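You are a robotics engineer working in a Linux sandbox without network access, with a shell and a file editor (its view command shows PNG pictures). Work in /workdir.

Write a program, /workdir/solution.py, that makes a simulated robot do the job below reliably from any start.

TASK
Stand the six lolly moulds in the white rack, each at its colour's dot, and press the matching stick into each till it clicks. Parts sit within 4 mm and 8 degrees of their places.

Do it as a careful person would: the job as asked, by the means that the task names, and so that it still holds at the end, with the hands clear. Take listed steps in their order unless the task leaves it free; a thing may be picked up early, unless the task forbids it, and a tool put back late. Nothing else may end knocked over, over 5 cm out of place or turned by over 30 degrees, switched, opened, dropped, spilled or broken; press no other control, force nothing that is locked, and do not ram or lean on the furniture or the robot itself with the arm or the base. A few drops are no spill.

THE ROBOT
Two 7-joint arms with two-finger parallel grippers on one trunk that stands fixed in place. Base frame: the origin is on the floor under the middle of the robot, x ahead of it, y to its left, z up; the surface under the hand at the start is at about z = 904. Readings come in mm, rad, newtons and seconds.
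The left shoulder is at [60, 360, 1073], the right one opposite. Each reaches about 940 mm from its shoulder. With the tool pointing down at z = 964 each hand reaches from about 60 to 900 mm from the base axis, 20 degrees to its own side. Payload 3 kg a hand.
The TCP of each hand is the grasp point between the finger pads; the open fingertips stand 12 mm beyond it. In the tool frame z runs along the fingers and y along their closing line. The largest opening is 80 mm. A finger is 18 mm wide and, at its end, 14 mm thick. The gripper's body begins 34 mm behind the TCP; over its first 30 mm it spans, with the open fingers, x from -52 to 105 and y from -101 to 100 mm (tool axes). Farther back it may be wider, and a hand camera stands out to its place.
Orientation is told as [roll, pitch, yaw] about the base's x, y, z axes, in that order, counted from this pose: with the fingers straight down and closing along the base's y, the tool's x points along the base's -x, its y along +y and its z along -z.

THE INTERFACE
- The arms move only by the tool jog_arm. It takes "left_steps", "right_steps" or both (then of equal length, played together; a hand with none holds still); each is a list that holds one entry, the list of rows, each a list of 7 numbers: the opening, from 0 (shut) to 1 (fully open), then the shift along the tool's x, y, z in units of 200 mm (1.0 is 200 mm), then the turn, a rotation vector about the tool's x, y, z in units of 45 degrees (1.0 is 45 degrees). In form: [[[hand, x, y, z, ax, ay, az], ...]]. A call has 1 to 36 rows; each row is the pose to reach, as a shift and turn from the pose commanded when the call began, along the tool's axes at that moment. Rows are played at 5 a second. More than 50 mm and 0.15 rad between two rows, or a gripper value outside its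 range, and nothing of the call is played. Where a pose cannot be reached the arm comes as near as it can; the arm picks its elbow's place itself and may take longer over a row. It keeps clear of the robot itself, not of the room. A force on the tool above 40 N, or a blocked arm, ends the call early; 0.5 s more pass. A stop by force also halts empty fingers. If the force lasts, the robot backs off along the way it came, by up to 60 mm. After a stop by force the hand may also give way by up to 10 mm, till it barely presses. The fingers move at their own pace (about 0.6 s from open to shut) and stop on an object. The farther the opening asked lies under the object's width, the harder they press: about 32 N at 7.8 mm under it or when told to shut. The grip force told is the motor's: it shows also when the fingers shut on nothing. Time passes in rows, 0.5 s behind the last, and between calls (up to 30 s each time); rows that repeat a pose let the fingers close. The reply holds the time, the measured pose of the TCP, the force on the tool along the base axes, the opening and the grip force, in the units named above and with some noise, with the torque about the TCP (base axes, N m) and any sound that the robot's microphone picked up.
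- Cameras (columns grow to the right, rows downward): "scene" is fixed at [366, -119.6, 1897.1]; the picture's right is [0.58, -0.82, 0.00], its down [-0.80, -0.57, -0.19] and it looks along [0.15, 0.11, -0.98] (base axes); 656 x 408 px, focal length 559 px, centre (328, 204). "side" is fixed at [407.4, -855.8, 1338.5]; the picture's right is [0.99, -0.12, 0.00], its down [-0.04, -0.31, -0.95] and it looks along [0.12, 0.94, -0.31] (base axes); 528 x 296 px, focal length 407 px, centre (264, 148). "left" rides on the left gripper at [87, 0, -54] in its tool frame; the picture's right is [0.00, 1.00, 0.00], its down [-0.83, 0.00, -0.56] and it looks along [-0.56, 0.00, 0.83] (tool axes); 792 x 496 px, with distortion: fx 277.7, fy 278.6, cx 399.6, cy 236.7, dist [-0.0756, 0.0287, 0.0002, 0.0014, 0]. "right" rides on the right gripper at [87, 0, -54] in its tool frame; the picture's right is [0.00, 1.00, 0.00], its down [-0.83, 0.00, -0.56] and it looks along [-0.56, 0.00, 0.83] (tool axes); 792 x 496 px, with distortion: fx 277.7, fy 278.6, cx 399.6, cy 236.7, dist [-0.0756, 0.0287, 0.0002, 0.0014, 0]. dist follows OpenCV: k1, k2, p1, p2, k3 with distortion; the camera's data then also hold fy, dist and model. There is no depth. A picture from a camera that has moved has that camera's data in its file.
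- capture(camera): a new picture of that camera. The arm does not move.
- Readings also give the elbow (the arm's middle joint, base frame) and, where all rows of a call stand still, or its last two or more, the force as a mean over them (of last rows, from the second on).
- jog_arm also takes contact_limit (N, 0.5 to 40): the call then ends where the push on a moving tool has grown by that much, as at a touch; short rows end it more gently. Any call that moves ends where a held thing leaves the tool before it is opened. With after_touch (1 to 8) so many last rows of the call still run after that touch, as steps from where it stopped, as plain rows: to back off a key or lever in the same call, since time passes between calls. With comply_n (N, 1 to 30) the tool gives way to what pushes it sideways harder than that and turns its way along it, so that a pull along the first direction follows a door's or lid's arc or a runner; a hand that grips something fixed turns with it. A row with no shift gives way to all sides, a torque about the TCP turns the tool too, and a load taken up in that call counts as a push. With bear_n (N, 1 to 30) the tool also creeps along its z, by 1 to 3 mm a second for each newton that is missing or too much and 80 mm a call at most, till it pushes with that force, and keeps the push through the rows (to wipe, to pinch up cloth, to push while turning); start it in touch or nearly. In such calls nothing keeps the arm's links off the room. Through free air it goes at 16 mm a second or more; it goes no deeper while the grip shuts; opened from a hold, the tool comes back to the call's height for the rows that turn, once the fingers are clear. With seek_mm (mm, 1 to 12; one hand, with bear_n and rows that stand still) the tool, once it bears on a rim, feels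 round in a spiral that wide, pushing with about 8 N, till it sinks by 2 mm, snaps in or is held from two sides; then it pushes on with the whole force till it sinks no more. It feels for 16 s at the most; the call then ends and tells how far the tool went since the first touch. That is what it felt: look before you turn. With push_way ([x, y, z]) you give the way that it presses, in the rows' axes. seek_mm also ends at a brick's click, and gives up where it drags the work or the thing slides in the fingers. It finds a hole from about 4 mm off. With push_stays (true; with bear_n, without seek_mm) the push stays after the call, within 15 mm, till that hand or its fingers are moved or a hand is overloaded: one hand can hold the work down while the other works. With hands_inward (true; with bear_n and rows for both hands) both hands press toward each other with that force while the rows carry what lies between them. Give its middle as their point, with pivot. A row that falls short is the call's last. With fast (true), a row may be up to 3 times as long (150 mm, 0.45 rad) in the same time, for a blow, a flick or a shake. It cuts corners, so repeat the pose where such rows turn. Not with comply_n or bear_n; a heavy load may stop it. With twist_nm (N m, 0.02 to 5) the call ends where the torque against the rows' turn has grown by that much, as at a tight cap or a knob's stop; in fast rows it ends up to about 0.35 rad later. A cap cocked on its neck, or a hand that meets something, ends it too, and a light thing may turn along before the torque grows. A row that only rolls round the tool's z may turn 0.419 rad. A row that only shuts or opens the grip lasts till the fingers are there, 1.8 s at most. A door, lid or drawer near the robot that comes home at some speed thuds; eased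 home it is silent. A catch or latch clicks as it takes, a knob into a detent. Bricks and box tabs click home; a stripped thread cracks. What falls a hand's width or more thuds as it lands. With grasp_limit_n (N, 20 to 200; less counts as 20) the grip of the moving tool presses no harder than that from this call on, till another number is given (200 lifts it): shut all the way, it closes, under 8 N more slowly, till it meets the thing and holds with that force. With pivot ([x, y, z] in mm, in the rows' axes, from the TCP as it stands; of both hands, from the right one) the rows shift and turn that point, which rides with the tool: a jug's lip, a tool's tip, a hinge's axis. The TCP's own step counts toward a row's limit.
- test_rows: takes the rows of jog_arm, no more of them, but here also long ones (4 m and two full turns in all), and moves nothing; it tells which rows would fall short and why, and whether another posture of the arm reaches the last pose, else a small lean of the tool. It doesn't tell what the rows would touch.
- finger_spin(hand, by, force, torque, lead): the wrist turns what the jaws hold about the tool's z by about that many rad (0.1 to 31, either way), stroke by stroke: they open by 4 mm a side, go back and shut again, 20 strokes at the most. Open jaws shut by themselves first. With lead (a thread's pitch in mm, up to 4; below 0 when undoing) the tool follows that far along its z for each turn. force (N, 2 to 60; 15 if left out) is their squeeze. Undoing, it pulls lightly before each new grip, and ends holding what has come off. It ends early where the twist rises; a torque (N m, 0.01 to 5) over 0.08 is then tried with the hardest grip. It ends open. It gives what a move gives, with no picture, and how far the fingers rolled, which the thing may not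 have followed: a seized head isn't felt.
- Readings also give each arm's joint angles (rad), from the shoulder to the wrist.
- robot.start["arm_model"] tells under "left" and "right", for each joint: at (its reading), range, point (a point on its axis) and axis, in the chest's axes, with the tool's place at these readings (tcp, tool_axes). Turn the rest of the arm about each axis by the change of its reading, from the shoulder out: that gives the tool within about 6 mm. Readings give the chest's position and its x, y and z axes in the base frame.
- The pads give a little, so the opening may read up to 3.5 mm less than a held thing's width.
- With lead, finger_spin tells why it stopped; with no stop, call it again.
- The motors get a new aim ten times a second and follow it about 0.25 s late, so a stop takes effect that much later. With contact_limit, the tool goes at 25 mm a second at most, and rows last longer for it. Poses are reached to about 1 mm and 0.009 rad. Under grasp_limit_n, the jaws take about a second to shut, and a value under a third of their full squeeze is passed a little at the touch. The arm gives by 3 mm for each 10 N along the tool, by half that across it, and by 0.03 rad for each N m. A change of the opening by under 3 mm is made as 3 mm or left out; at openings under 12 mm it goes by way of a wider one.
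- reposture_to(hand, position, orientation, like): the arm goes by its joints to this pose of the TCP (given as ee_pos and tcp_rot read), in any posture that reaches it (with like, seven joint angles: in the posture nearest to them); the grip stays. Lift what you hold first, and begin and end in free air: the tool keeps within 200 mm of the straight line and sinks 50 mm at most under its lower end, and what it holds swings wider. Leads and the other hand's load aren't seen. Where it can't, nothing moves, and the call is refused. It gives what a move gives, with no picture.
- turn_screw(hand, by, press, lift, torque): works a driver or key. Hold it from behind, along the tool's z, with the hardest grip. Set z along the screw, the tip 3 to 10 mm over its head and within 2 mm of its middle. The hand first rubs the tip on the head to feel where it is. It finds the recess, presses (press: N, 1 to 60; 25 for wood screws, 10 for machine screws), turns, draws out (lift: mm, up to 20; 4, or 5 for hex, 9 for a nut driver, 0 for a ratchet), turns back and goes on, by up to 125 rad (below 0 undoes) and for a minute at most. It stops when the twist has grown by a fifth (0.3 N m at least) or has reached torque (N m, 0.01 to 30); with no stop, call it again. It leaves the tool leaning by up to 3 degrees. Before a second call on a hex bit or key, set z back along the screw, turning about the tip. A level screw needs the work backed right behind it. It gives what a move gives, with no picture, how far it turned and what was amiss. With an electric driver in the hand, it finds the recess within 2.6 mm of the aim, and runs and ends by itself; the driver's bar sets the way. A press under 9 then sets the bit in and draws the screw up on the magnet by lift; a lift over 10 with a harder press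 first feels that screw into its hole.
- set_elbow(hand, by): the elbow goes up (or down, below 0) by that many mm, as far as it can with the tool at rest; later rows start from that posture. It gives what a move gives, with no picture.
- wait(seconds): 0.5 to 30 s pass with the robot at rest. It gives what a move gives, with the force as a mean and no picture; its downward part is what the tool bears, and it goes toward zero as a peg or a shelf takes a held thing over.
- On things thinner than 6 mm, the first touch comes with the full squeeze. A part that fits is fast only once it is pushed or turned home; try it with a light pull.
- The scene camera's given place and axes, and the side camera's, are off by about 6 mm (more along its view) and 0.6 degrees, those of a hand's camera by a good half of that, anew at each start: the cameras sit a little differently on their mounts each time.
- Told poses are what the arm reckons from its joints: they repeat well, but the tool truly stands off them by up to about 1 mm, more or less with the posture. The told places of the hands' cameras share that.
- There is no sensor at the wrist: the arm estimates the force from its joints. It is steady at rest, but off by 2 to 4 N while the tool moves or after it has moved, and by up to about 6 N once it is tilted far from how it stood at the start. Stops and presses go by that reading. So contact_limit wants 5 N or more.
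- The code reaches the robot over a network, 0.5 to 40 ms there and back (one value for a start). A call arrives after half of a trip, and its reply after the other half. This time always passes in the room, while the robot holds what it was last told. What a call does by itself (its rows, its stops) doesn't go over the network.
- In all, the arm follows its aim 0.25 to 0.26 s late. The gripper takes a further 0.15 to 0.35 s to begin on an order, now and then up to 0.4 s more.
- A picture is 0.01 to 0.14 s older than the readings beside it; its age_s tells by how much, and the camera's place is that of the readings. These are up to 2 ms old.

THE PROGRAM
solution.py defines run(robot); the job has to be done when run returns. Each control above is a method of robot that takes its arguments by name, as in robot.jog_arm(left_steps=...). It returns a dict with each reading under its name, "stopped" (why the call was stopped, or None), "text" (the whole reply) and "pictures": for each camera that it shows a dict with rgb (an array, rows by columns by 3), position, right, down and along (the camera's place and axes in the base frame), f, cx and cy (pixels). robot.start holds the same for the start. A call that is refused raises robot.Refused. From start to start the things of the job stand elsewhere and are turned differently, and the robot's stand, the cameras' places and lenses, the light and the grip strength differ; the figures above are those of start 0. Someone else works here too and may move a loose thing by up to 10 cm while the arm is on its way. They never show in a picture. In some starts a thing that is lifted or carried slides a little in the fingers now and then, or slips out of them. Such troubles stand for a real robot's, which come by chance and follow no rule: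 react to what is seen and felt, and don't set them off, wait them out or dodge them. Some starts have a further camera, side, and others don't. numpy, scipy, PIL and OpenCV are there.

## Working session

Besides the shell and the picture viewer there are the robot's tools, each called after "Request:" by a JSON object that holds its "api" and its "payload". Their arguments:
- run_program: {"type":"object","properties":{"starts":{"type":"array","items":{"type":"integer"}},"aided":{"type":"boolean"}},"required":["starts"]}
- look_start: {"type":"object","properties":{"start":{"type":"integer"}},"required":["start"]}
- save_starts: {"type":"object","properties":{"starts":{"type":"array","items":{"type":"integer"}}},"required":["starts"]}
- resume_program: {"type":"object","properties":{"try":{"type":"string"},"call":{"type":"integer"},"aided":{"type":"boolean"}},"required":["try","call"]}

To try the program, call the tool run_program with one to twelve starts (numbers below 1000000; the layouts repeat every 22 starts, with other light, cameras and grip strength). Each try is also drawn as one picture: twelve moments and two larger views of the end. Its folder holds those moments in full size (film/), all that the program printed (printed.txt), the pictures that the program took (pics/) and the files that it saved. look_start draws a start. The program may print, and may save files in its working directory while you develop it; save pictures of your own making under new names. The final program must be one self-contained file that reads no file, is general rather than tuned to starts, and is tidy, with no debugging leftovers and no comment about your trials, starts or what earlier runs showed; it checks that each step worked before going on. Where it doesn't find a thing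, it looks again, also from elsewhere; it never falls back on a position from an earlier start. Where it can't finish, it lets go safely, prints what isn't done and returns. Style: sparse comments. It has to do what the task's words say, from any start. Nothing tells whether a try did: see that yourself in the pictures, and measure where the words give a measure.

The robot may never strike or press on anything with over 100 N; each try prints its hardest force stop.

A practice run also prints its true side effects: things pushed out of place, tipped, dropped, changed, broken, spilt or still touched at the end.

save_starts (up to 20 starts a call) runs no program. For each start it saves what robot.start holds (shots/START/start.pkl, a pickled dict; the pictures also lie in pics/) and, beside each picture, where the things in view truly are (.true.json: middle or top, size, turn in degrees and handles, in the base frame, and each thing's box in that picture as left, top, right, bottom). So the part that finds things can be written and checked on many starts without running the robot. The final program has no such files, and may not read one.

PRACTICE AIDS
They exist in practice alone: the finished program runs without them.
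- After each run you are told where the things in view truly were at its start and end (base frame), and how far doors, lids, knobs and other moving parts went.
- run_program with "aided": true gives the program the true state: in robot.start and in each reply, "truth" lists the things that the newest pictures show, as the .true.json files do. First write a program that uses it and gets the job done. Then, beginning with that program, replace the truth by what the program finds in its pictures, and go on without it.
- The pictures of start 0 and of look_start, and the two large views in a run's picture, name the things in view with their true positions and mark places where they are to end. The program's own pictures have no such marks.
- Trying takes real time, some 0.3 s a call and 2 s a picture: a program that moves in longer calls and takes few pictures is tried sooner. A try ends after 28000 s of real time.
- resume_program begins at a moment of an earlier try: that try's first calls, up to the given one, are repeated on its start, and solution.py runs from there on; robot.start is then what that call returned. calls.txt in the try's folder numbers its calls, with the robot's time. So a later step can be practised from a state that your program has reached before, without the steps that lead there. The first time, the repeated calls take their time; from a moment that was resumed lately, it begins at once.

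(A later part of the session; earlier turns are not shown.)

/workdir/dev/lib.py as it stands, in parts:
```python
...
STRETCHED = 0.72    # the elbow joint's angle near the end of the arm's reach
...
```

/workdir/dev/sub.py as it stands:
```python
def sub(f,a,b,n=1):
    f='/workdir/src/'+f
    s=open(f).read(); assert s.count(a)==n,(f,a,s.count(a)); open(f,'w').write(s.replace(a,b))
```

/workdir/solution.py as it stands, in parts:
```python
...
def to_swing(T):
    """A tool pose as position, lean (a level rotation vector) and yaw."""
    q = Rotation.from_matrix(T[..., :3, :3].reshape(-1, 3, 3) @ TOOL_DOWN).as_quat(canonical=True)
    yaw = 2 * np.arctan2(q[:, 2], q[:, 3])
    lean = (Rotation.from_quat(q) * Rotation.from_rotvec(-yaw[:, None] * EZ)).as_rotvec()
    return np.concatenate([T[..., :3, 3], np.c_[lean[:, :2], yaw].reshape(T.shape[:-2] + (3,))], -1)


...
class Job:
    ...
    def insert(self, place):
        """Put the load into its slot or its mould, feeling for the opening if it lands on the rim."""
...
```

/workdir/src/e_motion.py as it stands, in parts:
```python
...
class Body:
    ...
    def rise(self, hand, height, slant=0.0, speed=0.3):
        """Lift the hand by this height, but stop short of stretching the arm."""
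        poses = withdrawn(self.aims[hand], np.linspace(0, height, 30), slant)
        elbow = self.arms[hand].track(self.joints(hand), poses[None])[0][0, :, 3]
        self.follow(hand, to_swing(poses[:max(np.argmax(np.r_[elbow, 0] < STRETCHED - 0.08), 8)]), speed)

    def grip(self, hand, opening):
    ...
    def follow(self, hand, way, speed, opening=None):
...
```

```bash
cd /workdir; python3 - <<'EOF'
import sys; sys.path.insert(0,'dev')
from sub import sub
sub('e_motion.py','''        self.follow(hand, to_swing(poses[:max(np.argmax(np.r_[elbow, 0] < STRETCHED - 0.08), 8)]), speed)
''','''        self.follow(hand, to_swing(poses[:np.flatnonzero(elbow > STRETCHED - 0.08).max(initial=7) + 1]), speed)
''')
EOF
bash dev/build.sh final; awk 'length>120' solution.py; wc solution.py; grep -n 'note(\|keep(\|trace\|DEBUG\|#D' solution.py; python3 -c "import ast;ast.parse(open('solution.py').read())"; cat src/a_core.py src/b_shapes.py
```

```text
 1802 11093 92404 solution.py
"""Stand six lolly moulds in their rack and press the matching stick into each.

The hand cameras survey the counter, and a model of each part is fitted to the pictures. A planner chooses
holds, with stops on the free counter where a part needs a new one. Each step is checked by sight, touch or
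sound; after any trouble the hands are emptied and the survey is repeated.
"""
import collections
import contextlib
import copy
import functools
import itertools

import cv2
import numpy as np
from scipy import ndimage
from scipy.optimize import linear_sum_assignment
from scipy.spatial.transform import Rotation

HANDS = ('left', 'right')
COLOURS = ('red', 'orange', 'yellow', 'green', 'blue', 'purple')
EX, EY, EZ = np.eye(3)
TOOL_DOWN = np.diag([-1.0, 1.0, -1.0])
HALF_TURN = np.diag([-1.0, -1.0, 1.0, 1.0])


# ---------------------------------------------------------------- poses (4 x 4, mm)

def norm(v):
    return np.linalg.norm(v, axis=-1)


def unit(v):
    v = np.asarray(v, float)
    return v / np.maximum(norm(v), 1e-9)[..., None]


def turn(rotvec):
    rotvec = np.asarray(rotvec, float)
    return Rotation.from_rotvec(rotvec.reshape(-1, 3)).as_matrix().reshape(rotvec.shape[:-1] + (3, 3))


def rotvec(R):
    return Rotation.from_matrix(R.reshape(-1, 3, 3)).as_rotvec().reshape(R.shape[:-2] + (3,))


def pose(p=(0, 0, 0), R=np.eye(3)):
    p, R = np.asarray(p, float), np.asarray(R, float)
    T = np.zeros(np.broadcast_shapes(p.shape[:-1], R.shape[:-2]) + (4, 4))
    T[..., :3, :3], T[..., :3, 3], T[..., 3, 3] = R, p, 1
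    return T


def inv(T):
    R = np.swapaxes(T[..., :3, :3], -1, -2)
    return pose(-(R @ T[..., :3, 3:])[..., 0], R)


def apply(T, points):
    return np.asarray(points, float) @ np.swapaxes(T[..., :3, :3], -1, -2) + (
        T[..., None, :3, 3] if np.ndim(points) > 1 else T[..., :3, 3])


def shifted(T, offset):
    return pose(T[..., :3, 3] + offset, T[..., :3, :3])


def raised(T, height):
    return shifted(T, np.multiply.outer(height, EZ))


def small(x):
    return pose(x[..., :3], turn(x[..., 3:]))


def apart(A, B):
    """Distance (mm) and angle (rad) between poses."""
    D = inv(A) @ B
    return norm(D[..., :3, 3]), norm(rotvec(D[..., :3, :3]))


def blend(A, B, s):
    """Poses at the fractions s of the straight way from A to B."""
    s = np.asarray(s, float)[..., None]
    w = rotvec(B[..., :3, :3] @ np.swapaxes(A[..., :3, :3], -1, -2))
    return pose(A[..., :3, 3] * (1 - s) + B[..., :3, 3] * s, turn(w * s) @ A[..., :3, :3])


def frame(z, x):
    """Axes with the given z and with x as near as possible to the given one."""
    z = unit(z)
    y = unit(np.cross(z, x))
    return np.stack([np.cross(y, z), y, np.broadcast_to(z, y.shape)], -1)


def about(axis, degrees):
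    return turn(np.radians(degrees)[..., None] * np.asarray(axis, float))


def grid(*axes):
    return np.stack(np.meshgrid(*axes, indexing='ij'), -1)


# ---------------------------------------------------------------- shapes

class Solids:
    """Boxes with rounded edges; their poses may have leading axes for many cases at once."""

    def __init__(self, T, half, radius):
        self.T, self.half, self.radius = T, half, radius

    def __add__(self, other):
        cases = np.broadcast_shapes(self.T.shape[:-3], other.T.shape[:-3])
        return Solids(np.concatenate([np.broadcast_to(s.T, cases + s.T.shape[-3:]) for s in (self, other)], -3),
                      np.vstack([self.half, other.half]), np.r_[self.radius, other.radius])

    def at(self, T):
        return Solids(T[..., None, :, :] @ self.T, self.half, self.radius)

    def grown(self, margin):
        return Solids(self.T, self.half, self.radius + margin)

    def bounds(self):
        reach = (np.abs(self.T[..., :3, :3]) * self.half[:, None]).sum(-1) + self.radius[:, None]
        return self.T[..., :3, 3] - reach, self.T[..., :3, 3] + reach

    def clearance(self, fixed, limit):
        """For each case a lower bound of the gap to the fixed solids, up to `limit`."""
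        cases = self.T.shape[:-3]
        T = self.T.reshape((-1,) + self.T.shape[-3:])
        low, high = (b.reshape(-1, len(self.half), 3) for b in self.bounds())
        result = np.full(len(T), float(limit))
        for k, (start, end) in enumerate(zip(*fixed.bounds())):
            near = True
            for axis in (2, 0, 1):
                near = near & (low[..., axis] < end[axis] + limit) & (high[..., axis] > start[axis] - limit)
            case, box = np.nonzero(near)
            if len(case):
                gaps = box_gaps(inv(fixed.T[k]) @ T[case, box], fixed.half[k], self.half[box])
                np.minimum.at(result, case, gaps - fixed.radius[k] - self.radius[box])
        return result.reshape(cases)

    def hide(self, eye, points):
        """Which points lie behind one of the solids, seen from the eye."""
        T, size = inv(self.T), self.half + 0.7 * self.radius[:, None]
        start, hidden = apply(T, eye).T, [np.zeros(0, bool)]
        for first in range(0, len(points), 1000):
            way = (points[first:first + 1000] - eye) @ T[:, :3, :3].transpose(1, 2, 0) + 1e-9
            middle, spread = -start[:, None] / way, size.T[:, None] / np.abs(way)
            enter, leave = (middle - spread).max(0), (middle + spread).min(0)
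            hidden.append(((enter < leave) & (enter < 1) & (leave > 0)).any(1))
        return np.concatenate(hidden)

    def distance(self, points):
        out = np.abs(apply(inv(self.T), points)) - self.half[:, None]
        return (norm(np.maximum(out, 0)) + np.minimum(out.max(-1), 0) - self.radius[:, None]).min(0)


def boxes(*rows):
    """Solids from rows of x0, x1, y0, y1, z0, z1 and, if rounded, the radius."""
    rows = np.array([(*row, 0)[:7] for row in rows], float).reshape(-1, 7)
    low, high, radius = rows[:, 0:6:2], rows[:, 1:6:2], rows[:, 6]
    return Solids(pose((low + high) / 2), np.maximum((high - low) / 2 - radius[:, None], 0), radius)


def box_gaps(T, a, b):
    """Separation of boxes b, at the poses T, from the box a at the origin."""
    R, t = T[:, :3, :3], T[:, :3, 3]
    A = np.abs(R)
    faces = np.stack([np.abs(t) - a - (A * b[:, None]).sum(2),
                      np.abs((t[:, :, None] * R).sum(1)) - b - a @ A])
    gap = np.where(faces.max(-1) > 0, norm(np.maximum(faces, 0)), faces.max(-1)).max(0)
    i, j = [1, 2, 0], [2, 0, 1]
    edges = (np.abs(t[:, j, None] * R[:, i] - t[:, i, None] * R[:, j])
             - a[i, None] * A[:, j] - a[j, None] * A[:, i]
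             - b[:, None, i] * A[:, :, j] - b[:, None, j] * A[:, :, i])
    edges = np.where(A < 0.999, edges / np.sqrt(np.maximum(1 - A * A, 1e-6)), -np.inf)
    return np.maximum(gap, edges.max((1, 2)))


def prism(z0, z1, lower, upper, radius):
    """Corners of an upright piece whose ends are rounded rectangles of these sizes."""
    angles = np.radians(np.arange(4)[:, None] * 90 + np.linspace(0.01, 89.99, 4)).ravel()
    ring = np.c_[np.cos(angles), np.sin(angles)]
    return np.vstack([np.c_[np.sign(ring) * (np.array(size) / 2 - radius) + ring * radius, np.full(16, z)]
                      for z, size in ((z0, lower), (z1, upper))])


def yawed(x, y, degrees):
    return pose((x, y, 0), about(EZ, degrees))


# The rack's frame: origin under its middle, y along the row of slots, x away from the dots.
PITCH, RACK_TOP, DOT_X, SEAT = 54.0, 52.0, -23.0, 7.0
SLOT_Y = (np.arange(6) - 2.5) * PITCH
RACK = boxes((-36, 36, -168, 168, 0, 12), (-34, 22, -168, 168, 0, RACK_TOP))
PLATE = [prism(RACK_TOP - 3, RACK_TOP, (56, 57), (56, 57), 0) + (-6, y, 0) for y in np.linspace(-139.5, 139.5, 6)]
DOTS = [prism(RACK_TOP, RACK_TOP + 0.1, (15, 15), (15, 15), 7.5) + (DOT_X, y, 0) for y in SLOT_Y]

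# The board's frame: origin on the counter under its middle, axes as the rack's.
COUNTER_HEIGHT, BOARD_THICKNESS = 904.0, 10.0
RACK_ON_BOARD = pose((4, 0, BOARD_THICKNESS))
BOARD = boxes((-140, 140, -185, 185, 0, BOARD_THICKNESS), (-130, -102, -160, 160, 0, 14))
HOLDERS = boxes((-133, -99, -168, 168, 10, 64), (95, 131, -168, 168, 10, 30))

# What to keep clear of, in the kitchen's frame: that of the board as it is first seen.
COUNTER = boxes((-600, 400, -1200, 1200, -60, 0))
SCALE = boxes((-110, 110, -85, 85, 0, 18)).at(yawed(-40, -335, -6))
NEIGHBOURS = boxes(
    (-92, 177, 241, 409, -60, 206, 52),                                         # toaster
    (-120, -88, 303, 349, 141, 167, 5), (-103, -88, 282, 309, 23, 50, 4),       # its lever and knob
    (-75, 115, 460, 685, -40, 220, 40),                                         # kettle
    (85, 205, -460, -338, -50, 160, 42), (137, 153, -345, -288, 28, 137, 7),    # jug and handle
    (-150, -40, -560, -450, -30, 100, 30),                                      # mug
    (231, 293, -27, 35, 0, 80, 25),                                             # timer
    (186, 328, -234, -92, -10, 134, 70),                                        # teapot
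    (210, 246, -110, -32, 40, 146, 14), (255, 300, -290, -220, 25, 128, 12),    # its spout and handle
    (244, 330, -410, -290, 0, 210),                                             # packet
    (305, 400, -1200, 1200, 0, 900),                                            # wall
    (21, 400, -22, 1200, 522, 1200),                                            # cupboard
    (159, 400, -1200, -71, 500, 530), (235, 400, -400, -100, 330, 500))         # shelf

# In the tool's frame; a finger's y counts from its pad.
FINGER = boxes((-9, 9, 0, 15, -8, 12), (-10, 10, 0, 21, -19, -6), (-10.5, 10.5, 0, 27, -34, -17))
PAD = prism(-5.4, 8.6, (18, 8), (18, 8), 0) + (0.8, 4.8, 0)
PAD_POINTS = grid(np.linspace(-8, 8, 9), [0], np.linspace(-5, 11, 11)).reshape(-1, 3)
HAND = boxes((-21, 21, -102, 102, -108, -33, 6))
PALM = HAND + boxes((-52, -20, -17, 17, -80, -43, 2), (72, 108, -14, 14, -81, -46, 3), (20, 86, -6, 6, -100, -66),
                    (-45, 45, -45, 45, -215, -105, 28), (-30, 30, -92, 92, -162, -113, 18),
                    (-12, 12, -108, 108, -132, -100, 10))


def fingers(gap):
    side = np.multiply.outer(np.asarray(gap, float) / 2, EY)
    return FINGER.at(pose(side)) + FINGER.at(pose(-side, about(EZ, 180)))


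def gripper(gap):
    return fingers(gap) + PALM


SPARE = 12.0
Holds = collections.namedtuple('Holds', 'poses widths costs shares')


def twins(poses):
    """Tool poses in a part's frame, and the same for the part turned by half a turn."""
    return np.stack([poses, HALF_TURN @ poses])


class Shape:
    """A kind of part. Its z runs from the closed end or the blade to the mouth or the handle; x is the wide way."""

    def __init__(self, name, height, pieces, solids, rests, slabs):
        self.name, self.height, self.pieces, self.solids = name, height, pieces, solids
        self.corners = np.vstack(pieces)
        self.rests = np.array([about(axis, -tilt) for axis, tilt in rests])
        points = np.random.default_rng(0).uniform((-34, -26, -58), (34, 26, 58), (6000, 3))
        distance = solids.distance(points)
        self.core, self.shell = points[distance < 0][:70], points[(distance > 5) & (distance < 10)][:90]
        self.holds = Holds(*map(np.concatenate, zip(*(self.holds_on(*slab) for slab in slabs))))

    def holds_on(self, slab, closing, points, margin, cost):
        """The holds at these points that pinch the slab and keep `margin` off the rest of the part."""
        ways = about(closing, np.arange(0, 360, 15)) @ np.roll(closing, 1)
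        poses = pose(grid(*points).reshape(-1, 1, 3), frame(ways, np.cross(closing, ways))).reshape(-1, 4, 4)
        covered = (slab.distance(apply(poses, PAD_POINTS).reshape(-1, 3)) < 0).reshape(len(poses), -1).mean(1)
        width = 2 * abs(slab.half[0] @ closing)
        free = gripper(width + 2 * margin).at(poses).clearance(self.solids, 9) > margin - 0.2
        good = np.flatnonzero(free & (covered > 0.15))
        poses, widths = poses[good], np.full(len(good), width)
        return poses, widths, cost + 2 * (1 - covered[good]) ** 2, self.overlap(poses, np.eye(3)[None], widths)

    def overlap(self, holds, skews, widths):
        """The share of the worse placed pad that meets the part as the fingers close."""
        pads, ways, shares = PAD_POINTS @ skews.transpose(0, 2, 1), skews[:, None, :, 1], []
        for side in (0.35, -0.35):
            points = apply(holds, pads + ways * ((side * widths[:, None] - pads[..., 1]) / ways[..., 1])[..., None])
            shares.append((self.solids.distance(points.reshape(-1, 3)) < 0).reshape(-1, len(PAD_POINTS)).mean(1))
        return np.minimum(*shares)

    def ups(self, T):
        """The directions that would be straight up if the part at T were at rest on something level."""
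        return np.vstack([self.rests[:, 2], self.rests[:, 2] * (-1, -1, 1)]) @ T[:3, :3].T

    def lying(self, rests, step):
        return (about(EZ, np.arange(0, 360, step))[:, None] @ self.rests[rests]).reshape(-1, 3, 3)


MOUTH = prism(39.6, 39.7, (35.1, 19.1), (35.1, 19.1), 1.5)
TUBE, TUBE_LEVELS = boxes((-19.5, 19.5, -11.5, 11.5, -40, 40)), (30, 21, 5, -12, -28)
MOULD = Shape(
    'mould', SEAT + 40,
    [np.vstack([prism(-39.8, -38.6, (30.4, 14.6), (32.9, 17.1), 3),
                prism(-38.6, 39.7, (32.9, 17.1), (38.7, 22.7), 3)])],
    boxes((-17.5, 17.5, -9.5, 9.5, -40, -13, 2), (-18.5, 18.5, -10.5, 10.5, -17, 17, 2),
          (-19.5, 19.5, -11.5, 11.5, 13, 40, 2)),
    rests=((EX, 88), (EX, 0), (EY, 88), (EX, 180)),
    slabs=((TUBE, EY, ([0], [0], TUBE_LEVELS), 3, 0), (TUBE, EY, ([-12, 12], [0], TUBE_LEVELS), 3, 0.5),
           (TUBE, EX, ([0], [-8.5, 0, 8.5], TUBE_LEVELS), 3, 0.3)))

HANDLE, CAP = boxes((-9, 9, -6, 6, 7, 45)), boxes((-22, 22, -14, 14, 3.4, 7.3))
BLADE, PLUG = boxes((-5.3, 5.3, -1.5, 1.5, -47, -3)), boxes((-15.2, 15.2, -7.8, 7.8, -3.8, 4, 1))
HANDLE_END = [(40 + 7 * np.sin(a), 4 + 14 * np.cos(a)) for a in np.radians([0, 30, 60, 90])]
CAP_BORDER = ([-12, 0, 12], [20.5, 21.5], [5.35]), ([28], [-6, 0, 6], [5.35]), ([-24.5, 24.5], [14, 18], [5.35])
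STICK = Shape(
    'stick', SEAT + 77,
    [prism(-46.8, -3, (10.6, 3), (10.6, 3), 1), prism(-3.8, 4, (30.4, 15.6), (30.4, 15.6), 2),
     prism(3.5, 7.3, (43.8, 27.8), (43.8, 27.8), 5),
     np.vstack([prism(6, z, (18, 12), (width, 12), 2) for z, width in HANDLE_END])],
    BLADE + PLUG + CAP + boxes((-9, 9, -6, 6, 4, 47, 3)),
    rests=((EX, 102), (EX, 0), (EY, 111)),
    slabs=((HANDLE, EY, ([0], [0], [23, 28, 36]), 3, 0), (HANDLE, EY, ([-5, 5], [0], [23, 28]), 3, 0.3),
           (HANDLE, EX, ([0], [-7, -4, 0, 4, 7], [22, 27, 34]), 3, 0.3),
           (BLADE, EX, ([0], [-3, 3], [-22, -36]), 3, 1), (BLADE, EY, ([0], [0], [-22, -38]), 3, 0.8),
           *((CAP, closing, points, 0.5, 1.5) for closing in (EZ, -EZ) for points in CAP_BORDER)))
```

```bash
cd /workdir; cat src/c_view.py
```

```text
# ---------------------------------------------------------------- pictures

CAMERA_MOUNT = pose((86.6, 0, -54.1), frame((-0.5615, 0, 0.8275), EY))
MOUNT_SPREAD = np.array([2.3, 2.3, 4, 0.004, 0.004, 0.004])
# Where each colour lies in hue (degrees) and saturation (percent); gloss pales a colour and shade deepens it.
TINT_AREAS = (((-14, 34), (6, 34), (12, 75), (7, 120), (-14, 120)),
              ((9, 35), (22, 35), (25, 50), (29.5, 68), (33, 120), (8, 120), (13, 75)),
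              ((44, 30), (68, 30), (68, 120), (33, 120), (39, 68), (41.5, 50)),
              ((85, 34), (145, 34), (145, 120), (72, 120), (72, 62)),
              ((196, 32), (236, 32), (236, 120), (196, 120)),
              ((247, 26), (309, 26), (309, 120), (247, 120)))
TINT_TABLES = [cv2.GaussianBlur(cv2.fillPoly(np.zeros((121, 720), np.float32),
                                             [np.int32((np.array(area) + (30, 0)) * (2, 1))], 1), (0, 0), 2.5, None, 4)
               for area in TINT_AREAS]


class Mount:
    """What has been measured of a camera: its offset from the told place, and its white."""

    def __init__(self):
        self.offset, self.white = np.eye(4), np.ones(3)


class View:
    """A picture with its camera, and the parts of the robot that may hide things in it."""

    def __init__(self, name, picture, mount, robot, gap=0.0):
        self.name, self.rgb, self.mount, self.gap = name, np.asarray(picture['rgb']), mount, gap
        self.told = pose(picture['position'], frame(picture['along'], picture['right']))
        self.focal = np.array([picture['f'], picture.get('fy', picture['f'])])
        self.centre = np.array([picture['cx'], picture['cy']])
        self.dist = np.asarray(picture.get('dist', np.zeros(5)), float)
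        self.size = np.array(self.rgb.shape[1::-1])
        self.tool = self.told @ inv(CAMERA_MOUNT)
        self.robot = robot + (fingers(gap) + HAND).at(self.tool) if name in HANDS else robot

    @property
    def pose(self):
        return self.told @ self.mount.offset

    def local(self, points):
        T = self.pose
        return (np.asarray(points, float) - T[:3, 3]) @ T[:3, :3]

    def project(self, points):
        local = self.local(points)
        depth = np.maximum(local[..., 2], 1e-3)
        x, y = local[..., 0] / depth, local[..., 1] / depth
        k1, k2, p1, p2, k3 = self.dist
        r = np.minimum(x * x + y * y, 5.0)
        g = 1 + r * (k1 + r * (k2 + r * k3))
        return np.stack([x * g + 2 * p1 * x * y + p2 * (r + 2 * x * x),
                         y * g + 2 * p2 * x * y + p1 * (r + 2 * y * y)], -1) * self.focal + self.centre

    def inside(self, pixels, border=0):
        return ((pixels >= border) & (pixels <= self.size - 1 - border)).all(-1)

    def shows(self, points, solids):
        return self.inside(self.project(points), 4) & ~(self.robot + solids).hide(self.pose[:3, 3], points)

    def hsv(self, rgb=None):
        rgb = cv2.GaussianBlur(self.rgb.astype(np.float32), (0, 0), 0.7) if rgb is None else rgb
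        return np.moveaxis(cv2.cvtColor((rgb / self.mount.white).astype(np.float32), cv2.COLOR_RGB2HSV), -1, 0)

    def shades(self):
        return np.log(cv2.GaussianBlur(self.rgb.astype(np.float32), (0, 0), 0.8) + 14)

    def darkness(self):
        return 1.5 * (6 - self.shades.max(-1))

    def tints(self):
        """For each of the six colours, how surely each pixel has it."""
        hue, saturation, value = self.hsv()
        column, line, lit = (hue + 30) % 360 * 2, saturation * 100, np.clip((value - 6) / 16, 0, 1)
        return [cv2.remap(table, column, line, cv2.INTER_LINEAR) * lit for table in TINT_TABLES]


def sample(image, pixels):
    flat = np.asarray(pixels, np.float32).reshape(-1, 2)
    padded = np.pad(flat, ((0, -len(flat) % 512), (0, 0))).reshape(-1, 512, 2)
    values = cv2.remap(image, padded, None, cv2.INTER_LINEAR)
    return values.reshape((-1,) + image.shape[2:])[:len(flat)].reshape(pixels.shape[:-1] + image.shape[2:])


def outline(view, pieces, T, spacing=5.0):
    """Points on the silhouette of a thing made of convex pieces, and its outward normals in the picture."""
    hulls = []
    for piece in pieces:
        corners = apply(T, piece)
        local = view.local(corners)
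        if local[:, 2].min() > 15:
            flat = (local[:, :2] / local[:, 2:] * view.focal).astype(np.float32)
            order = cv2.convexHull(flat, returnPoints=False)[:, 0]
            order = np.r_[order, order[0]]
            sides = np.diff(flat[order], axis=0)
            hulls.append((corners[order], flat[order], unit(sides[:, ::-1] * (1, -1)), norm(sides)))
    points, normals = [np.zeros((0, 3))], [np.zeros((0, 2))]
    for k, (corners, flat, outward, lengths) in enumerate(hulls):
        along = np.r_[0, np.cumsum(lengths)]
        marks = np.arange(spacing / 2, along[-1], max(spacing, along[-1] / 150))
        side = np.searchsorted(along, marks) - 1
        share = ((marks - along[side]) / lengths[side])[:, None]
        beside = flat[side] + share * (flat[side + 1] - flat[side]) + 2 * outward[side]
        free = np.ones(len(side), bool)
        for _, other, other_outward, _ in hulls[:k] + hulls[k + 1:]:
            free &= (beside @ other_outward.T > (other[:-1] * other_outward).sum(1)).any(1)
        points.append((corners[side] + share * (corners[side + 1] - corners[side]))[free])
        normals.append(outward[side][free])
    return np.vstack(points), np.vstack(normals)


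def find_edges(view, pixels, normals, belongs, reach, run):
    """How far out (px) along each normal the thing ends, and how clearly.

    The map `belongs` fails where a face is glossy, so smooth stretches up to `run` px long count as the thing's too.
    """
    def line(image, steps):
        return sample(image, pixels[:, None] + steps[..., None] * normals[:, None]).astype(np.float32)

    def last(values, shift):
        return values[:, shift - 2 * span - 4:][:, :2 * span + 1]

    span = int(np.ceil(reach))
    steps = np.arange(-span - 3 - int(run), span + 4)
    shades, own = line(view.shades, steps), line(belongs, steps)
    rough = np.cumsum(3 * np.maximum(norm(np.diff(shades, axis=1, prepend=shades[:, :1])) - 0.04, 0) + 0.01, 1)
    joined = np.exp(np.maximum.accumulate(np.log(own + 1e-6) + rough, 1) - rough)
    jump = norm(last(shades, 2) - last(shades, -2) + last(shades, 1) - last(shades, -1)) / 2
    fall = (np.clip((jump - 0.06) / 0.16, 0, 1) * jump / (ndimage.maximum_filter1d(jump, 5) + 1e-6)
            * (np.maximum(last(joined, -2), last(joined, -3)) - (last(own, 2) + last(own, 3)) / 2))
    best = (fall * (1 - 0.5 * np.abs(np.arange(-span, span + 1)) / reach)).argmax(1)
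    colours = line(view.rgb, best[:, None] - span + np.arange(-2.75, 3, 0.5))
    colours -= colours[:, -2:].mean(1, keepdims=True)
    change = colours[:, :2].mean(1)
    share = (colours @ change[..., None])[..., 0] / (norm(change) ** 2 + 1)[:, None]
    offsets = best - span - 3 + np.clip((share - 0.15) / 0.7, 0, 1).sum(1) / 2
    clear = np.clip(fall[np.arange(len(best)), best] * 2.5 - 0.4, 0, 1)
    return offsets, clear * view.inside(pixels + offsets[:, None] * normals, 3)


class Edges:
    """The edges found in a picture near the expected outline of a thing."""

    def __init__(self, view, points, normals, belongs, reach, run=0):
        self.view, self.points = view, points
        pixels, scale = view.project(points), view.focal[0] / np.median(norm(view.local(points)))
        self.offsets, self.weights = find_edges(view, pixels, normals, belongs, max(3, reach * scale), run * scale)
        motion = (view.project(points[:, None] + 0.01 * np.eye(3)) - pixels[:, None]) / 0.01
        self.slopes = (motion * normals[:, None]).sum(-1)

    def by_motion(self, T):
        """How the outline shifts when the thing makes a small motion with the frame T."""
        slopes = self.slopes @ T[:3, :3]
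        return np.c_[slopes, np.cross(apply(inv(T), self.points), slopes)]


def robust_step(rows, offsets, weights, x, spread, scale):
    """The step that explains most offsets, for unknowns now at x and expected within `spread` of zero."""
    step = np.zeros(len(x))
    for width in (4, 2, 1, 1):
        w = weights / (1 + ((offsets - rows @ step) / (scale * width)) ** 2) ** 2 / (2 * scale) ** 2
        step = np.linalg.solve(rows.T @ (rows * w[:, None]) + np.diag(spread ** -2.0),
                               rows.T @ (w * offsets) - x / spread ** 2)
    return step


Fit = collections.namedtuple('Fit', 'T agreement seen')


def refine(edges_at, T, spread, axes, reaches):
    """The pose near T that suits the edges best, the share of the outline that they confirm, and its length."""
    x, best = np.zeros(6), Fit(T, 0.0, 0)
    for reach in reaches:
        found = edges_at(best.T, reach)
        if not found:
            return Fit(T, 0.0, 0)
        rows = np.vstack([e.by_motion(axes @ pose(x[:3])) for e in found])
        offsets, weights = np.concatenate([e.offsets for e in found]), np.concatenate([e.weights for e in found])
        step = robust_step(rows, offsets, weights, x, np.array(spread, float), 0.6 + reach / 4)
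        x += step
        confirmed = weights * np.exp(-((offsets - rows @ step) / 1.6) ** 2)
        moved = axes @ small(x) @ inv(axes) @ T
        best = Fit(pose(moved[:3, 3], turn(rotvec(moved[:3, :3]))), confirmed.sum() / (len(weights) + 8), len(weights))
    return best


# ---------------------------------------------------------------- the rack

def dot_candidates(view, height):
    """Round coloured spots on white in the plane at this height."""
    def mean(image, area):
        return cv2.filter2D(image, -1, (area / area.sum()).astype(np.float32))

    step = 1.5
    points = grid(np.arange(250, 1000, step), np.arange(-600, 600, step), [height])[:, :, 0]
    flat = sample(view.rgb, view.project(points)).astype(np.float32)
    white = np.log(flat.min(-1) + 12)
    tint = np.log(flat.max(-1) + 12) - white
    radius = norm(grid(*[np.arange(-8, 9) * step] * 2))
    disc, ring = (radius < 5.5), (radius > 8.5) & (radius < 10.6)
    spread = np.sqrt(np.maximum(mean(white ** 2, ring) - mean(white, ring) ** 2, 0))
    score = np.minimum(mean(tint, disc) - mean(tint, ring), mean(white, ring) - mean(white, disc)) - spread
    score[mean(tint, ring) > 0.55] = 0
    peaks = (score == ndimage.maximum_filter(score, 9)) & (score > 0.12)
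    order = np.argsort(-score[peaks])[:40]
    return points[peaks][order]


def find_rack(views):
    """Rough pose of the rack's foot, from the row of dots along its near side in any of the pictures."""
    best, best_score = None, 0
    for view in views:
        spots = dot_candidates(view, COUNTER_HEIGHT + BOARD_THICKNESS + RACK_TOP)
        for a, b in itertools.combinations(spots, 2):
            if abs(norm(b - a) - PITCH) > 5:
                continue
            for first in range(5):
                row = a + np.outer(np.arange(6) - first, b - a)
                gaps = norm(row[:, None] - spots)
                seen = gaps.min(1) < 7
                score = seen.sum() - gaps.min(1)[seen].mean() / 10 + 0.5 * (view.name in HANDS)
                if seen.all() and score > best_score:
                    best, best_score = spots[gaps.argmin(1)], score
    if best is None:
        return None
    across = unit(np.cross(best[-1] - best[0], EZ))
    across *= np.sign(across @ best.mean(0))
    return pose(best.mean(0) - DOT_X * across - RACK_TOP * EZ, frame(EZ, across))


def rack_edges(view, rack, solids, reach):
    _, saturation, value = view.hsv()
    found = []
    for pieces, belongs in ((DOTS, np.minimum(saturation * 2.5, 1)),
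                            (PLATE, np.clip(1 - saturation * 3, 0, 1) * np.minimum(value / 110, 1))):
        points, normals = outline(view, pieces, rack, 3 if pieces is DOTS else 8)
        shown = view.shows(points, solids)
        if shown.any():
            found.append(Edges(view, points[shown], normals[shown], belongs, reach))
    return found


def pad_edges(view, reach):
    pieces = [PAD * (1, side, 1) + side * view.gap / 2 * EY for side in (1, -1)]
    points, normals = outline(view, pieces, view.tool, 4)
    outer = np.abs(apply(inv(view.tool), points)[:, 1]) > view.gap / 2 + 4
    return Edges(view, points[outer], normals[outer], view.darkness, reach)


def calibrate(views, rack, solids):
    """Fit the rack's pose together with the cameras' offsets on their mounts."""
    mounts = list({view.name: view.mount for view in views}.items())
    spread = np.r_[30, 30, 1, 0.001, 0.001, 0.1,
                   np.concatenate([MOUNT_SPREAD * (1 if name in HANDS else 2) for name, _ in mounts])]
    x = np.zeros(len(spread))
    for reach in (12, 12, 8, 5, 3, 2, 1, 1):
        rows, found = [], []
        for view in views:
            column = 6 + 6 * [name for name, _ in mounts].index(view.name)
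            on_rack = rack_edges(view, rack @ small(x[:6]), solids, reach)
            for edges in on_rack + ([pad_edges(view, reach)] if view.name in HANDS else []):
                block = np.zeros((len(edges.points), len(x)))
                block[:, :6] = edges.by_motion(rack) * (edges in on_rack)
                block[:, column:column + 6] = -edges.by_motion(view.pose)
                rows.append(block)
                found.append(edges)
        x += robust_step(np.vstack(rows), np.concatenate([e.offsets for e in found]),
                         np.concatenate([e.weights for e in found]), x, spread, 0.4 + reach / 4)
        for (_, mount), offset in zip(mounts, x[6:].reshape(-1, 6)):
            mount.offset = small(offset)
    return rack @ small(x[:6])


def balance_white(views, rack, solids):
    points = apply(rack, grid([-28, -20], SLOT_Y[1:] - PITCH / 2, [RACK_TOP + 0.5]).reshape(-1, 3))
    for mount in {view.mount for view in views}:
        whites = np.vstack([sample(view.rgb, view.project(points))[view.shows(points, solids)]
                            for view in views if view.mount is mount])
        if len(whites):
            mount.white = np.median(whites, 0) / np.median(whites, 0).mean()


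def read_dots(views, rack, solids):
    """For each colour the slot whose dot has it."""
    dots, votes = apply(rack, grid([DOT_X], SLOT_Y, [RACK_TOP + 0.5]).reshape(-1, 3)), np.zeros((6, 6))
    for view in views:
        votes += np.stack([sample(tint, view.project(dots)) for tint in view.tints]) * view.shows(dots, solids)
    colours, slots = linear_sum_assignment(-votes)
    return slots if (votes[colours, slots] > 0.5).sum() >= 5 else None
```

```bash
cd /workdir; cat src/c_wparts.py
```

```text
# ---------------------------------------------------------------- the parts

VOXEL = 4.0
FREE, LEVEL = (30, 30, 30, 0.5, 0.5, 0.5), (5, 5, 0.3, 0.005, 0.005, 0.2)


def colour_clouds(views, solids, points):
    """For each colour, the points that have it in nearly all pictures which show them."""
    labels = np.full((len(views), len(points)), -1, np.int8)
    for view, row in zip(views, labels):
        tints = np.stack([cv2.dilate(tint, np.ones((2, 2))) for tint in view.tints])
        pixels = view.project(points)
        seen = view.inside(pixels)
        column, line = np.round(pixels[seen]).astype(int).T
        row[seen] = np.where(tints.max(0) > 0.5, tints.argmax(0), 6)[line, column]
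    hits = np.stack([(labels == colour).sum(0) for colour in range(6)])
    some = np.flatnonzero(hits.max(0) >= 2)
    some = some[solids.distance(points[some]) > 1]
    labels, points = labels[:, some], points[some]
    for view, row in zip(views, labels):
        row[~view.shows(points, solids)] = -1
    clouds = []
    for colour in range(6):
        hit = (labels == colour).sum(0)
        miss = (labels == 6).sum(0) + 0.3 * ((labels >= 0) & (labels < 6) & (labels != colour)).sum(0)
        evidence = hit / (hit + 2 * miss + 0.7)
        clouds.append((points[(evidence > 0.5) & (hit >= 2)], evidence[(evidence > 0.5) & (hit >= 2)]))
    return clouds


def heaps(points, evidence):
    """The connected heaps among grid points, strongest first."""
    if not len(points):
        return []
    cells = np.round((points - points.min(0)) / VOXEL).astype(int)
    filled = np.zeros(cells.max(0) + 1, bool)
    filled[tuple(cells.T)] = True
    label = ndimage.label(filled, np.ones((3, 3, 3)))[0][tuple(cells.T)]
    mass = np.bincount(label, evidence - 0.45)
    return [(points[label == k], evidence[label == k]) for k in np.argsort(-mass)[:4] if mass[k] > 10]


def guesses(shape, points, evidence):
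    """Unlike poses in which the shape fills the heap and leaves little of it around."""
    weights = (evidence - 0.45) ** 2
    middle = np.average(points, 0, weights)
    corner = np.round((middle - points[0]) / VOXEL) * VOXEL + points[0] - 30 * VOXEL
    cells = np.round((points - corner) / VOXEL).astype(int)
    within = ((cells >= 0) & (cells <= 60)).all(1)
    volume = np.zeros((61, 61, 61), np.float32)
    volume[tuple(cells[within].T)] = evidence[within] ** 2
    strides, shifts = np.array([61 * 61, 61, 1]), grid(*[np.arange(-3, 4)] * 3).reshape(-1, 3)
    shifts = shifts[norm(shifts) < 3.5]
    long = np.linalg.eigh(np.cov(points.T, aweights=weights))[1][:, 2]
    ways = unit(np.random.default_rng(0).normal(size=(260, 3)))
    ways = np.vstack([ways[np.abs(ways @ long) > 0.8], long, -long])
    leaning = (frame(ways, (0.6, 0.8, 0.01))[:, None] @ about(EZ, np.arange(0, 180, 22.5))).reshape(-1, 3, 3)
    for R in (leaning, shape.lying(slice(None), 10)):
        score = 0
        for probes, sign in ((shape.core, 1), (shape.shell, -1)):
            cells = np.round((probes - shape.core.mean(0)) @ R.transpose(0, 2, 1) / VOXEL).astype(int) + 30
            score = score + sign * volume.ravel()[(cells @ strides)[..., None] + shifts @ strides].mean(1)
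        poses = pose(corner + (30 + shifts[score.argmax(1)]) * VOXEL - R @ shape.core.mean(0), R)
        score = score.max(1)
        for _ in range(3):
            best = poses[score.argmax()]
            score[(R[:, :, 2] @ best[:3, 2] > 0.85) & (np.abs(R[:, :, 0] @ best[:3, 0]) > 0.8)] = -9
            yield best


def near_rim(view, T):
    """The edge behind which a close camera looks into the dark of a mould."""
    ends = apply(T, [(0, 0, 40), (0, 0, -40)])
    toward = view.pose[:3, 3] - ends[0]
    if norm(toward) > 170 or unit(toward) @ T[:3, 2] < 0.15:
        return np.zeros((0, 3)), np.zeros((0, 2))
    points, normals = outline(view, [MOUTH], T, 2)
    near = normals @ unit(np.diff(view.project(ends), axis=0)[0]) > 0.6
    return points[near], normals[near]


def best_of(fits):
    return max(fits, key=lambda fit: fit.agreement, default=Fit(None, 0.0, 0))


class Part:
    def __init__(self, shape, colour):
        self.shape, self.colour, self.name = shape, colour, '%s %s' % (COLOURS[colour], shape.name)
        self.T, self.clicked, self.doubted, self.tries = None, False, False, 0
        self.detours = []   # holds that have led to a stop instead of the goal

    def solids(self):
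        return boxes() if self.T is None else self.shape.solids.at(self.T)


class Scene:
    """What is known of the counter and the things on it."""

    def __init__(self, rack):
        self.anchor(rack)
        self.slots = None   # for each colour its slot in the rack
        self.snags = []     # tool poses at which something went wrong
        self.parts = [Part(shape, colour) for shape in (MOULD, STICK) for colour in range(6)]

    def anchor(self, rack):
        self.rack = rack
        self.kitchen = self.board = rack @ inv(RACK_ON_BOARD)

    def partner(self, part):
        return self.parts[self.parts.index(part) - 6]

    def surfaces(self):
        return (COUNTER + SCALE).at(self.kitchen) + BOARD.at(self.board)

    def things(self, without=None):
        return sum((part.solids() for part in self.parts if part is not without),
                   NEIGHBOURS.at(self.kitchen) + HOLDERS.at(self.board))

    def obstacles(self, without=None):
        return self.things(without) + RACK.at(self.rack)

    def goal(self, part):
        return self.rack @ pose((0, SLOT_Y[self.slots[part.colour]], part.shape.height), about(EZ, 90))

    def in_place(self, part, slack=1.0):
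        if part.T is None:
            return False
        distance, angle = apart(self.goal(part), np.stack([part.T, part.T @ HALF_TURN]))
        return distance[0] < 4 * slack and angle.min() < np.radians(8) * slack

    def socketed(self, part):
        """Whether the part stands in a holder or in the rack, where it jams if it is turned."""
        sockets = HOLDERS.at(self.board) + RACK.at(self.rack)
        return part.T[2, 2] > 0.97 and sockets.distance(apply(part.T, [(0, 0, -34)]))[0] < 3

    def done(self, part):
        return self.in_place(part) and (part.shape is MOULD or part.clicked)

    def study_rack(self, views):
        """Measure the cameras on the rack, and read its dots."""
        rack = find_rack(views)
        if rack is not None and apart(rack, self.rack)[0] > 25:
            self.anchor(rack)
        self.anchor(calibrate(views, self.rack, self.things()))
        balance_white(views, self.rack, self.things())
        self.slots = read_dots(views, self.rack, self.things())

    def follow_rack(self, views, start=None, reaches=(5, 3, 1.5, 1)):
        """False if the rack is not where it should show. A look from above also updates its pose and its parts'."""
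        start, solids = self.rack if start is None else start, self.things()
        fit = refine(lambda T, reach: [edges for view in views for edges in rack_edges(view, T, solids, reach)],
                     start, (reaches[0], reaches[0], 0.01, 1e-4, 1e-4, reaches[0] / 200), start, reaches)
        eyes = apply(inv(start), [view.pose[:3, 3] for view in views]) - (0, 0, RACK_TOP)
        if fit.agreement > 0.4 and fit.seen > 40 and (eyes[:, 2] > 1.2 * np.abs(eyes[:, 0])).any():
            for part in filter(self.in_place, self.parts):
                part.T = fit.T @ inv(self.rack) @ part.T
            self.rack = fit.T
            if apart(self.board @ RACK_ON_BOARD, self.rack)[0] > 12:
                self.board = self.rack @ inv(RACK_ON_BOARD)
        return fit.agreement > 0.25 or fit.seen < 80

    def fit(self, part, T, views, spread=FREE, axes=None, reaches=(6, 4, 2, 2)):
        solids, alike = self.obstacles(part), self.partner(part).solids()

        def edges_at(now, reach):
            found = []
            for view in views:
                eye = view.pose[:3, 3]
                lines = [(*outline(view, part.shape.pieces, now, 4), view.tints[part.colour], 16)]
                if part.shape is MOULD:
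                    lines.append((*near_rim(view, now), view.darkness, 0))
                for points, normals, belongs, run in lines:
                    shown = view.shows(points, solids) & ~alike.hide(eye, 2 * points - eye)
                    if shown.sum() >= 6:
                        found.append(Edges(view, points[shown], normals[shown], belongs, reach, run))
            return found

        return refine(edges_at, T, spread, pose(T[:3, 3]) if axes is None else axes, reaches)

    def missing(self, part, views):
        """Whether the pictures show the part's place without its colour."""
        points, solids, tints = apply(part.T, part.shape.core), self.obstacles(part).grown(5), []
        for view in views:
            pixels = view.project(points)
            tints.extend(sample(view.tints[part.colour], pixels)[view.shows(points, solids) & view.inside(pixels, 30)])
        return len(tints) > 40 and np.mean(tints) < 0.04

    def measure(self, part, view):
        """The part's pose from one close picture; it may have shifted or turned, or lie the other way round."""
        spread, R = (3, 3, 0.5, 0.012, 0.012, 0.08), part.T[:3, :3]
        best = self.fit(part, part.T, [view], spread, reaches=(4, 3, 2, 1.5))
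        turns = np.array([*(about(EZ, [-18, 0, 18, 180]) @ R), R @ about(EX, 180)])
        starts = pose(part.T[:3, 3] + grid([-9, 0, 9], [-9, 0, 9], [0]).reshape(-1, 1, 3), turns).reshape(-1, 4, 4)
        moved = best_of(self.fit(part, T, [view], spread) for T in starts if best.agreement < 0.62)
        return self.settled(part, moved, [view]) if moved.agreement > best.agreement + 0.14 else best

    def in_hand(self, part, T, view, play):
        """The pose of the held part. A slide or a turn needs clear evidence, above all if the part is seen end-on."""
        def fit(start, shift, angle):
            return self.fit(part, start, [view], (shift, 0.4, shift, 0.01 + play / 2, angle, 0.01 + play), view.tool,
                            (2 * shift + 1, shift + 1, 2, 1.5))

        down = unit(view.tool[:3, :3] @ (-view.tool[2, :3] * (1, 0, 1)) + 1e-6)
        best = fit(T, 1 + 10 * play, 0.01 + play)
        end_on = abs(unit(view.pose[:3, 3] - T[:3, 3]) @ T[:3, 2]) > 0.9
        slides = [0], np.outer((5, 11, 17, 23, 30), down), 0.1, 0.7
        squeezes = [0], np.outer((-16, -8, 8, 16, 24, 32), T[:3, 2]), 0.12, 8 * play
        turns = (-45, -30, -16, -7, 7, 16, 30, 45), np.outer((0, 9, 19), down), 0.17 - play, 0.5 + 2.5 * play
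        for angles, shifts, margin, doubt in (slides, squeezes, turns):
            if best.agreement < (min(doubt, 0.28) if end_on else doubt):
                turned = view.tool @ pose(R=about(EY, angles)) @ inv(view.tool) @ T
                found = best_of(fit(shifted(start, shift), 3, 0.01 if len(angles) == 1 else 0.08)
                                for start in turned for shift in shifts)
                best = found if found.agreement > best.agreement + margin else best
        return best

    def settled(self, part, fit, views):
        """The fit, bettered by letting the part rest as it would on a level surface, if the pictures agree."""
        ups = part.shape.ups(fit.T)
        up = ups[ups[:, 2].argmax()]
        if up[2] < np.cos(np.radians(12)):
            return fit
        T = pose(fit.T[:3, 3], turn(np.cross(up, EZ)) @ fit.T[:3, :3])
        gap = self.surfaces().distance(apply(T, part.shape.corners)).min()
        lands = gap < (3.5 if T[2, 2] > 0.9 else 10)
        resting = self.fit(part, raised(T, -gap * lands), views, LEVEL[:2] + (0.3 if lands else 3,) + LEVEL[3:])
        return resting if resting.agreement > fit.agreement - (0.12 if gap < -1.5 else 0.04) else fit

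    def plausible(self, part, fit):
        if fit.agreement < 0.4 or fit.seen < 30:
            return False
        corners, partner = apply(fit.T, part.shape.corners), self.partner(part)
        sunk = -NEIGHBOURS.at(self.kitchen).distance(apply(fit.T, part.shape.core)).min()
        borne = (self.surfaces() + self.obstacles(part)).distance(corners).min() < 8
        return borne and sunk < 10 and (partner.T is None or norm(partner.T[:3, 3] - fit.T[:3, 3]) > 18)

    def search(self, part, heap, views):
        best = best_of(self.fit(part, T, views, reaches=(9, 7, 4, 2)) for T in guesses(part.shape, *heap))
        if best.agreement < 0.25:
            return best
        turns = np.array([np.eye(3), about(EX, 180), about(EZ, 45), about(EZ, 90), about(EZ, 135)])
        return self.settled(part, best_of(self.fit(part, T, views) for T in best.T @ pose(R=turns)), views)

    def locate(self, views):
        """Confirm the parts whose poses are known, and search for the others."""
        self.confirm(views, 0.45)
        if all(part.T is not None for part in self.parts):
            return
        points = grid(np.arange(-380, 300, VOXEL), np.arange(-440, 440, VOXEL), np.arange(3, 145, VOXEL))
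        clouds = colour_clouds(views, self.obstacles(), points.reshape(-1, 3) + self.kitchen[:3, 3])
        for least in (0.55, 0.4):
            for part in self.parts:
                if part.T is None:
                    points, evidence = clouds[part.colour]
                    free = (self.obstacles() + self.partner(part).solids().grown(4)).distance(points) > 1
                    fits = (self.search(part, heap, views) for heap in heaps(points[free], evidence[free]))
                    best = best_of(fit for fit in fits if self.plausible(part, fit))
                    part.T = best.T if best.agreement > least else None
        self.confirm(views, 0.35)

    def confirm(self, views, least):
        for part in self.parts[::-1]:
            if part.shape is MOULD and self.in_place(self.partner(part), 3):
                part.T = self.goal(part)
            elif part.T is not None:
                fit = self.settled(part, self.fit(part, part.T, views, (8, 8, 8, 0.2, 0.2, 0.2)), views)
                part.T = fit.T if fit.agreement > least else None
                if part.shape is MOULD and self.in_place(part, 1.5):
                    part.T = self.goal(part)
            part.clicked &= self.in_place(part)
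```

```bash
cd /workdir; cp solution.py /tmp/final_v2.py; cp -r src /tmp/src_v8
```

```text
(no output)
```

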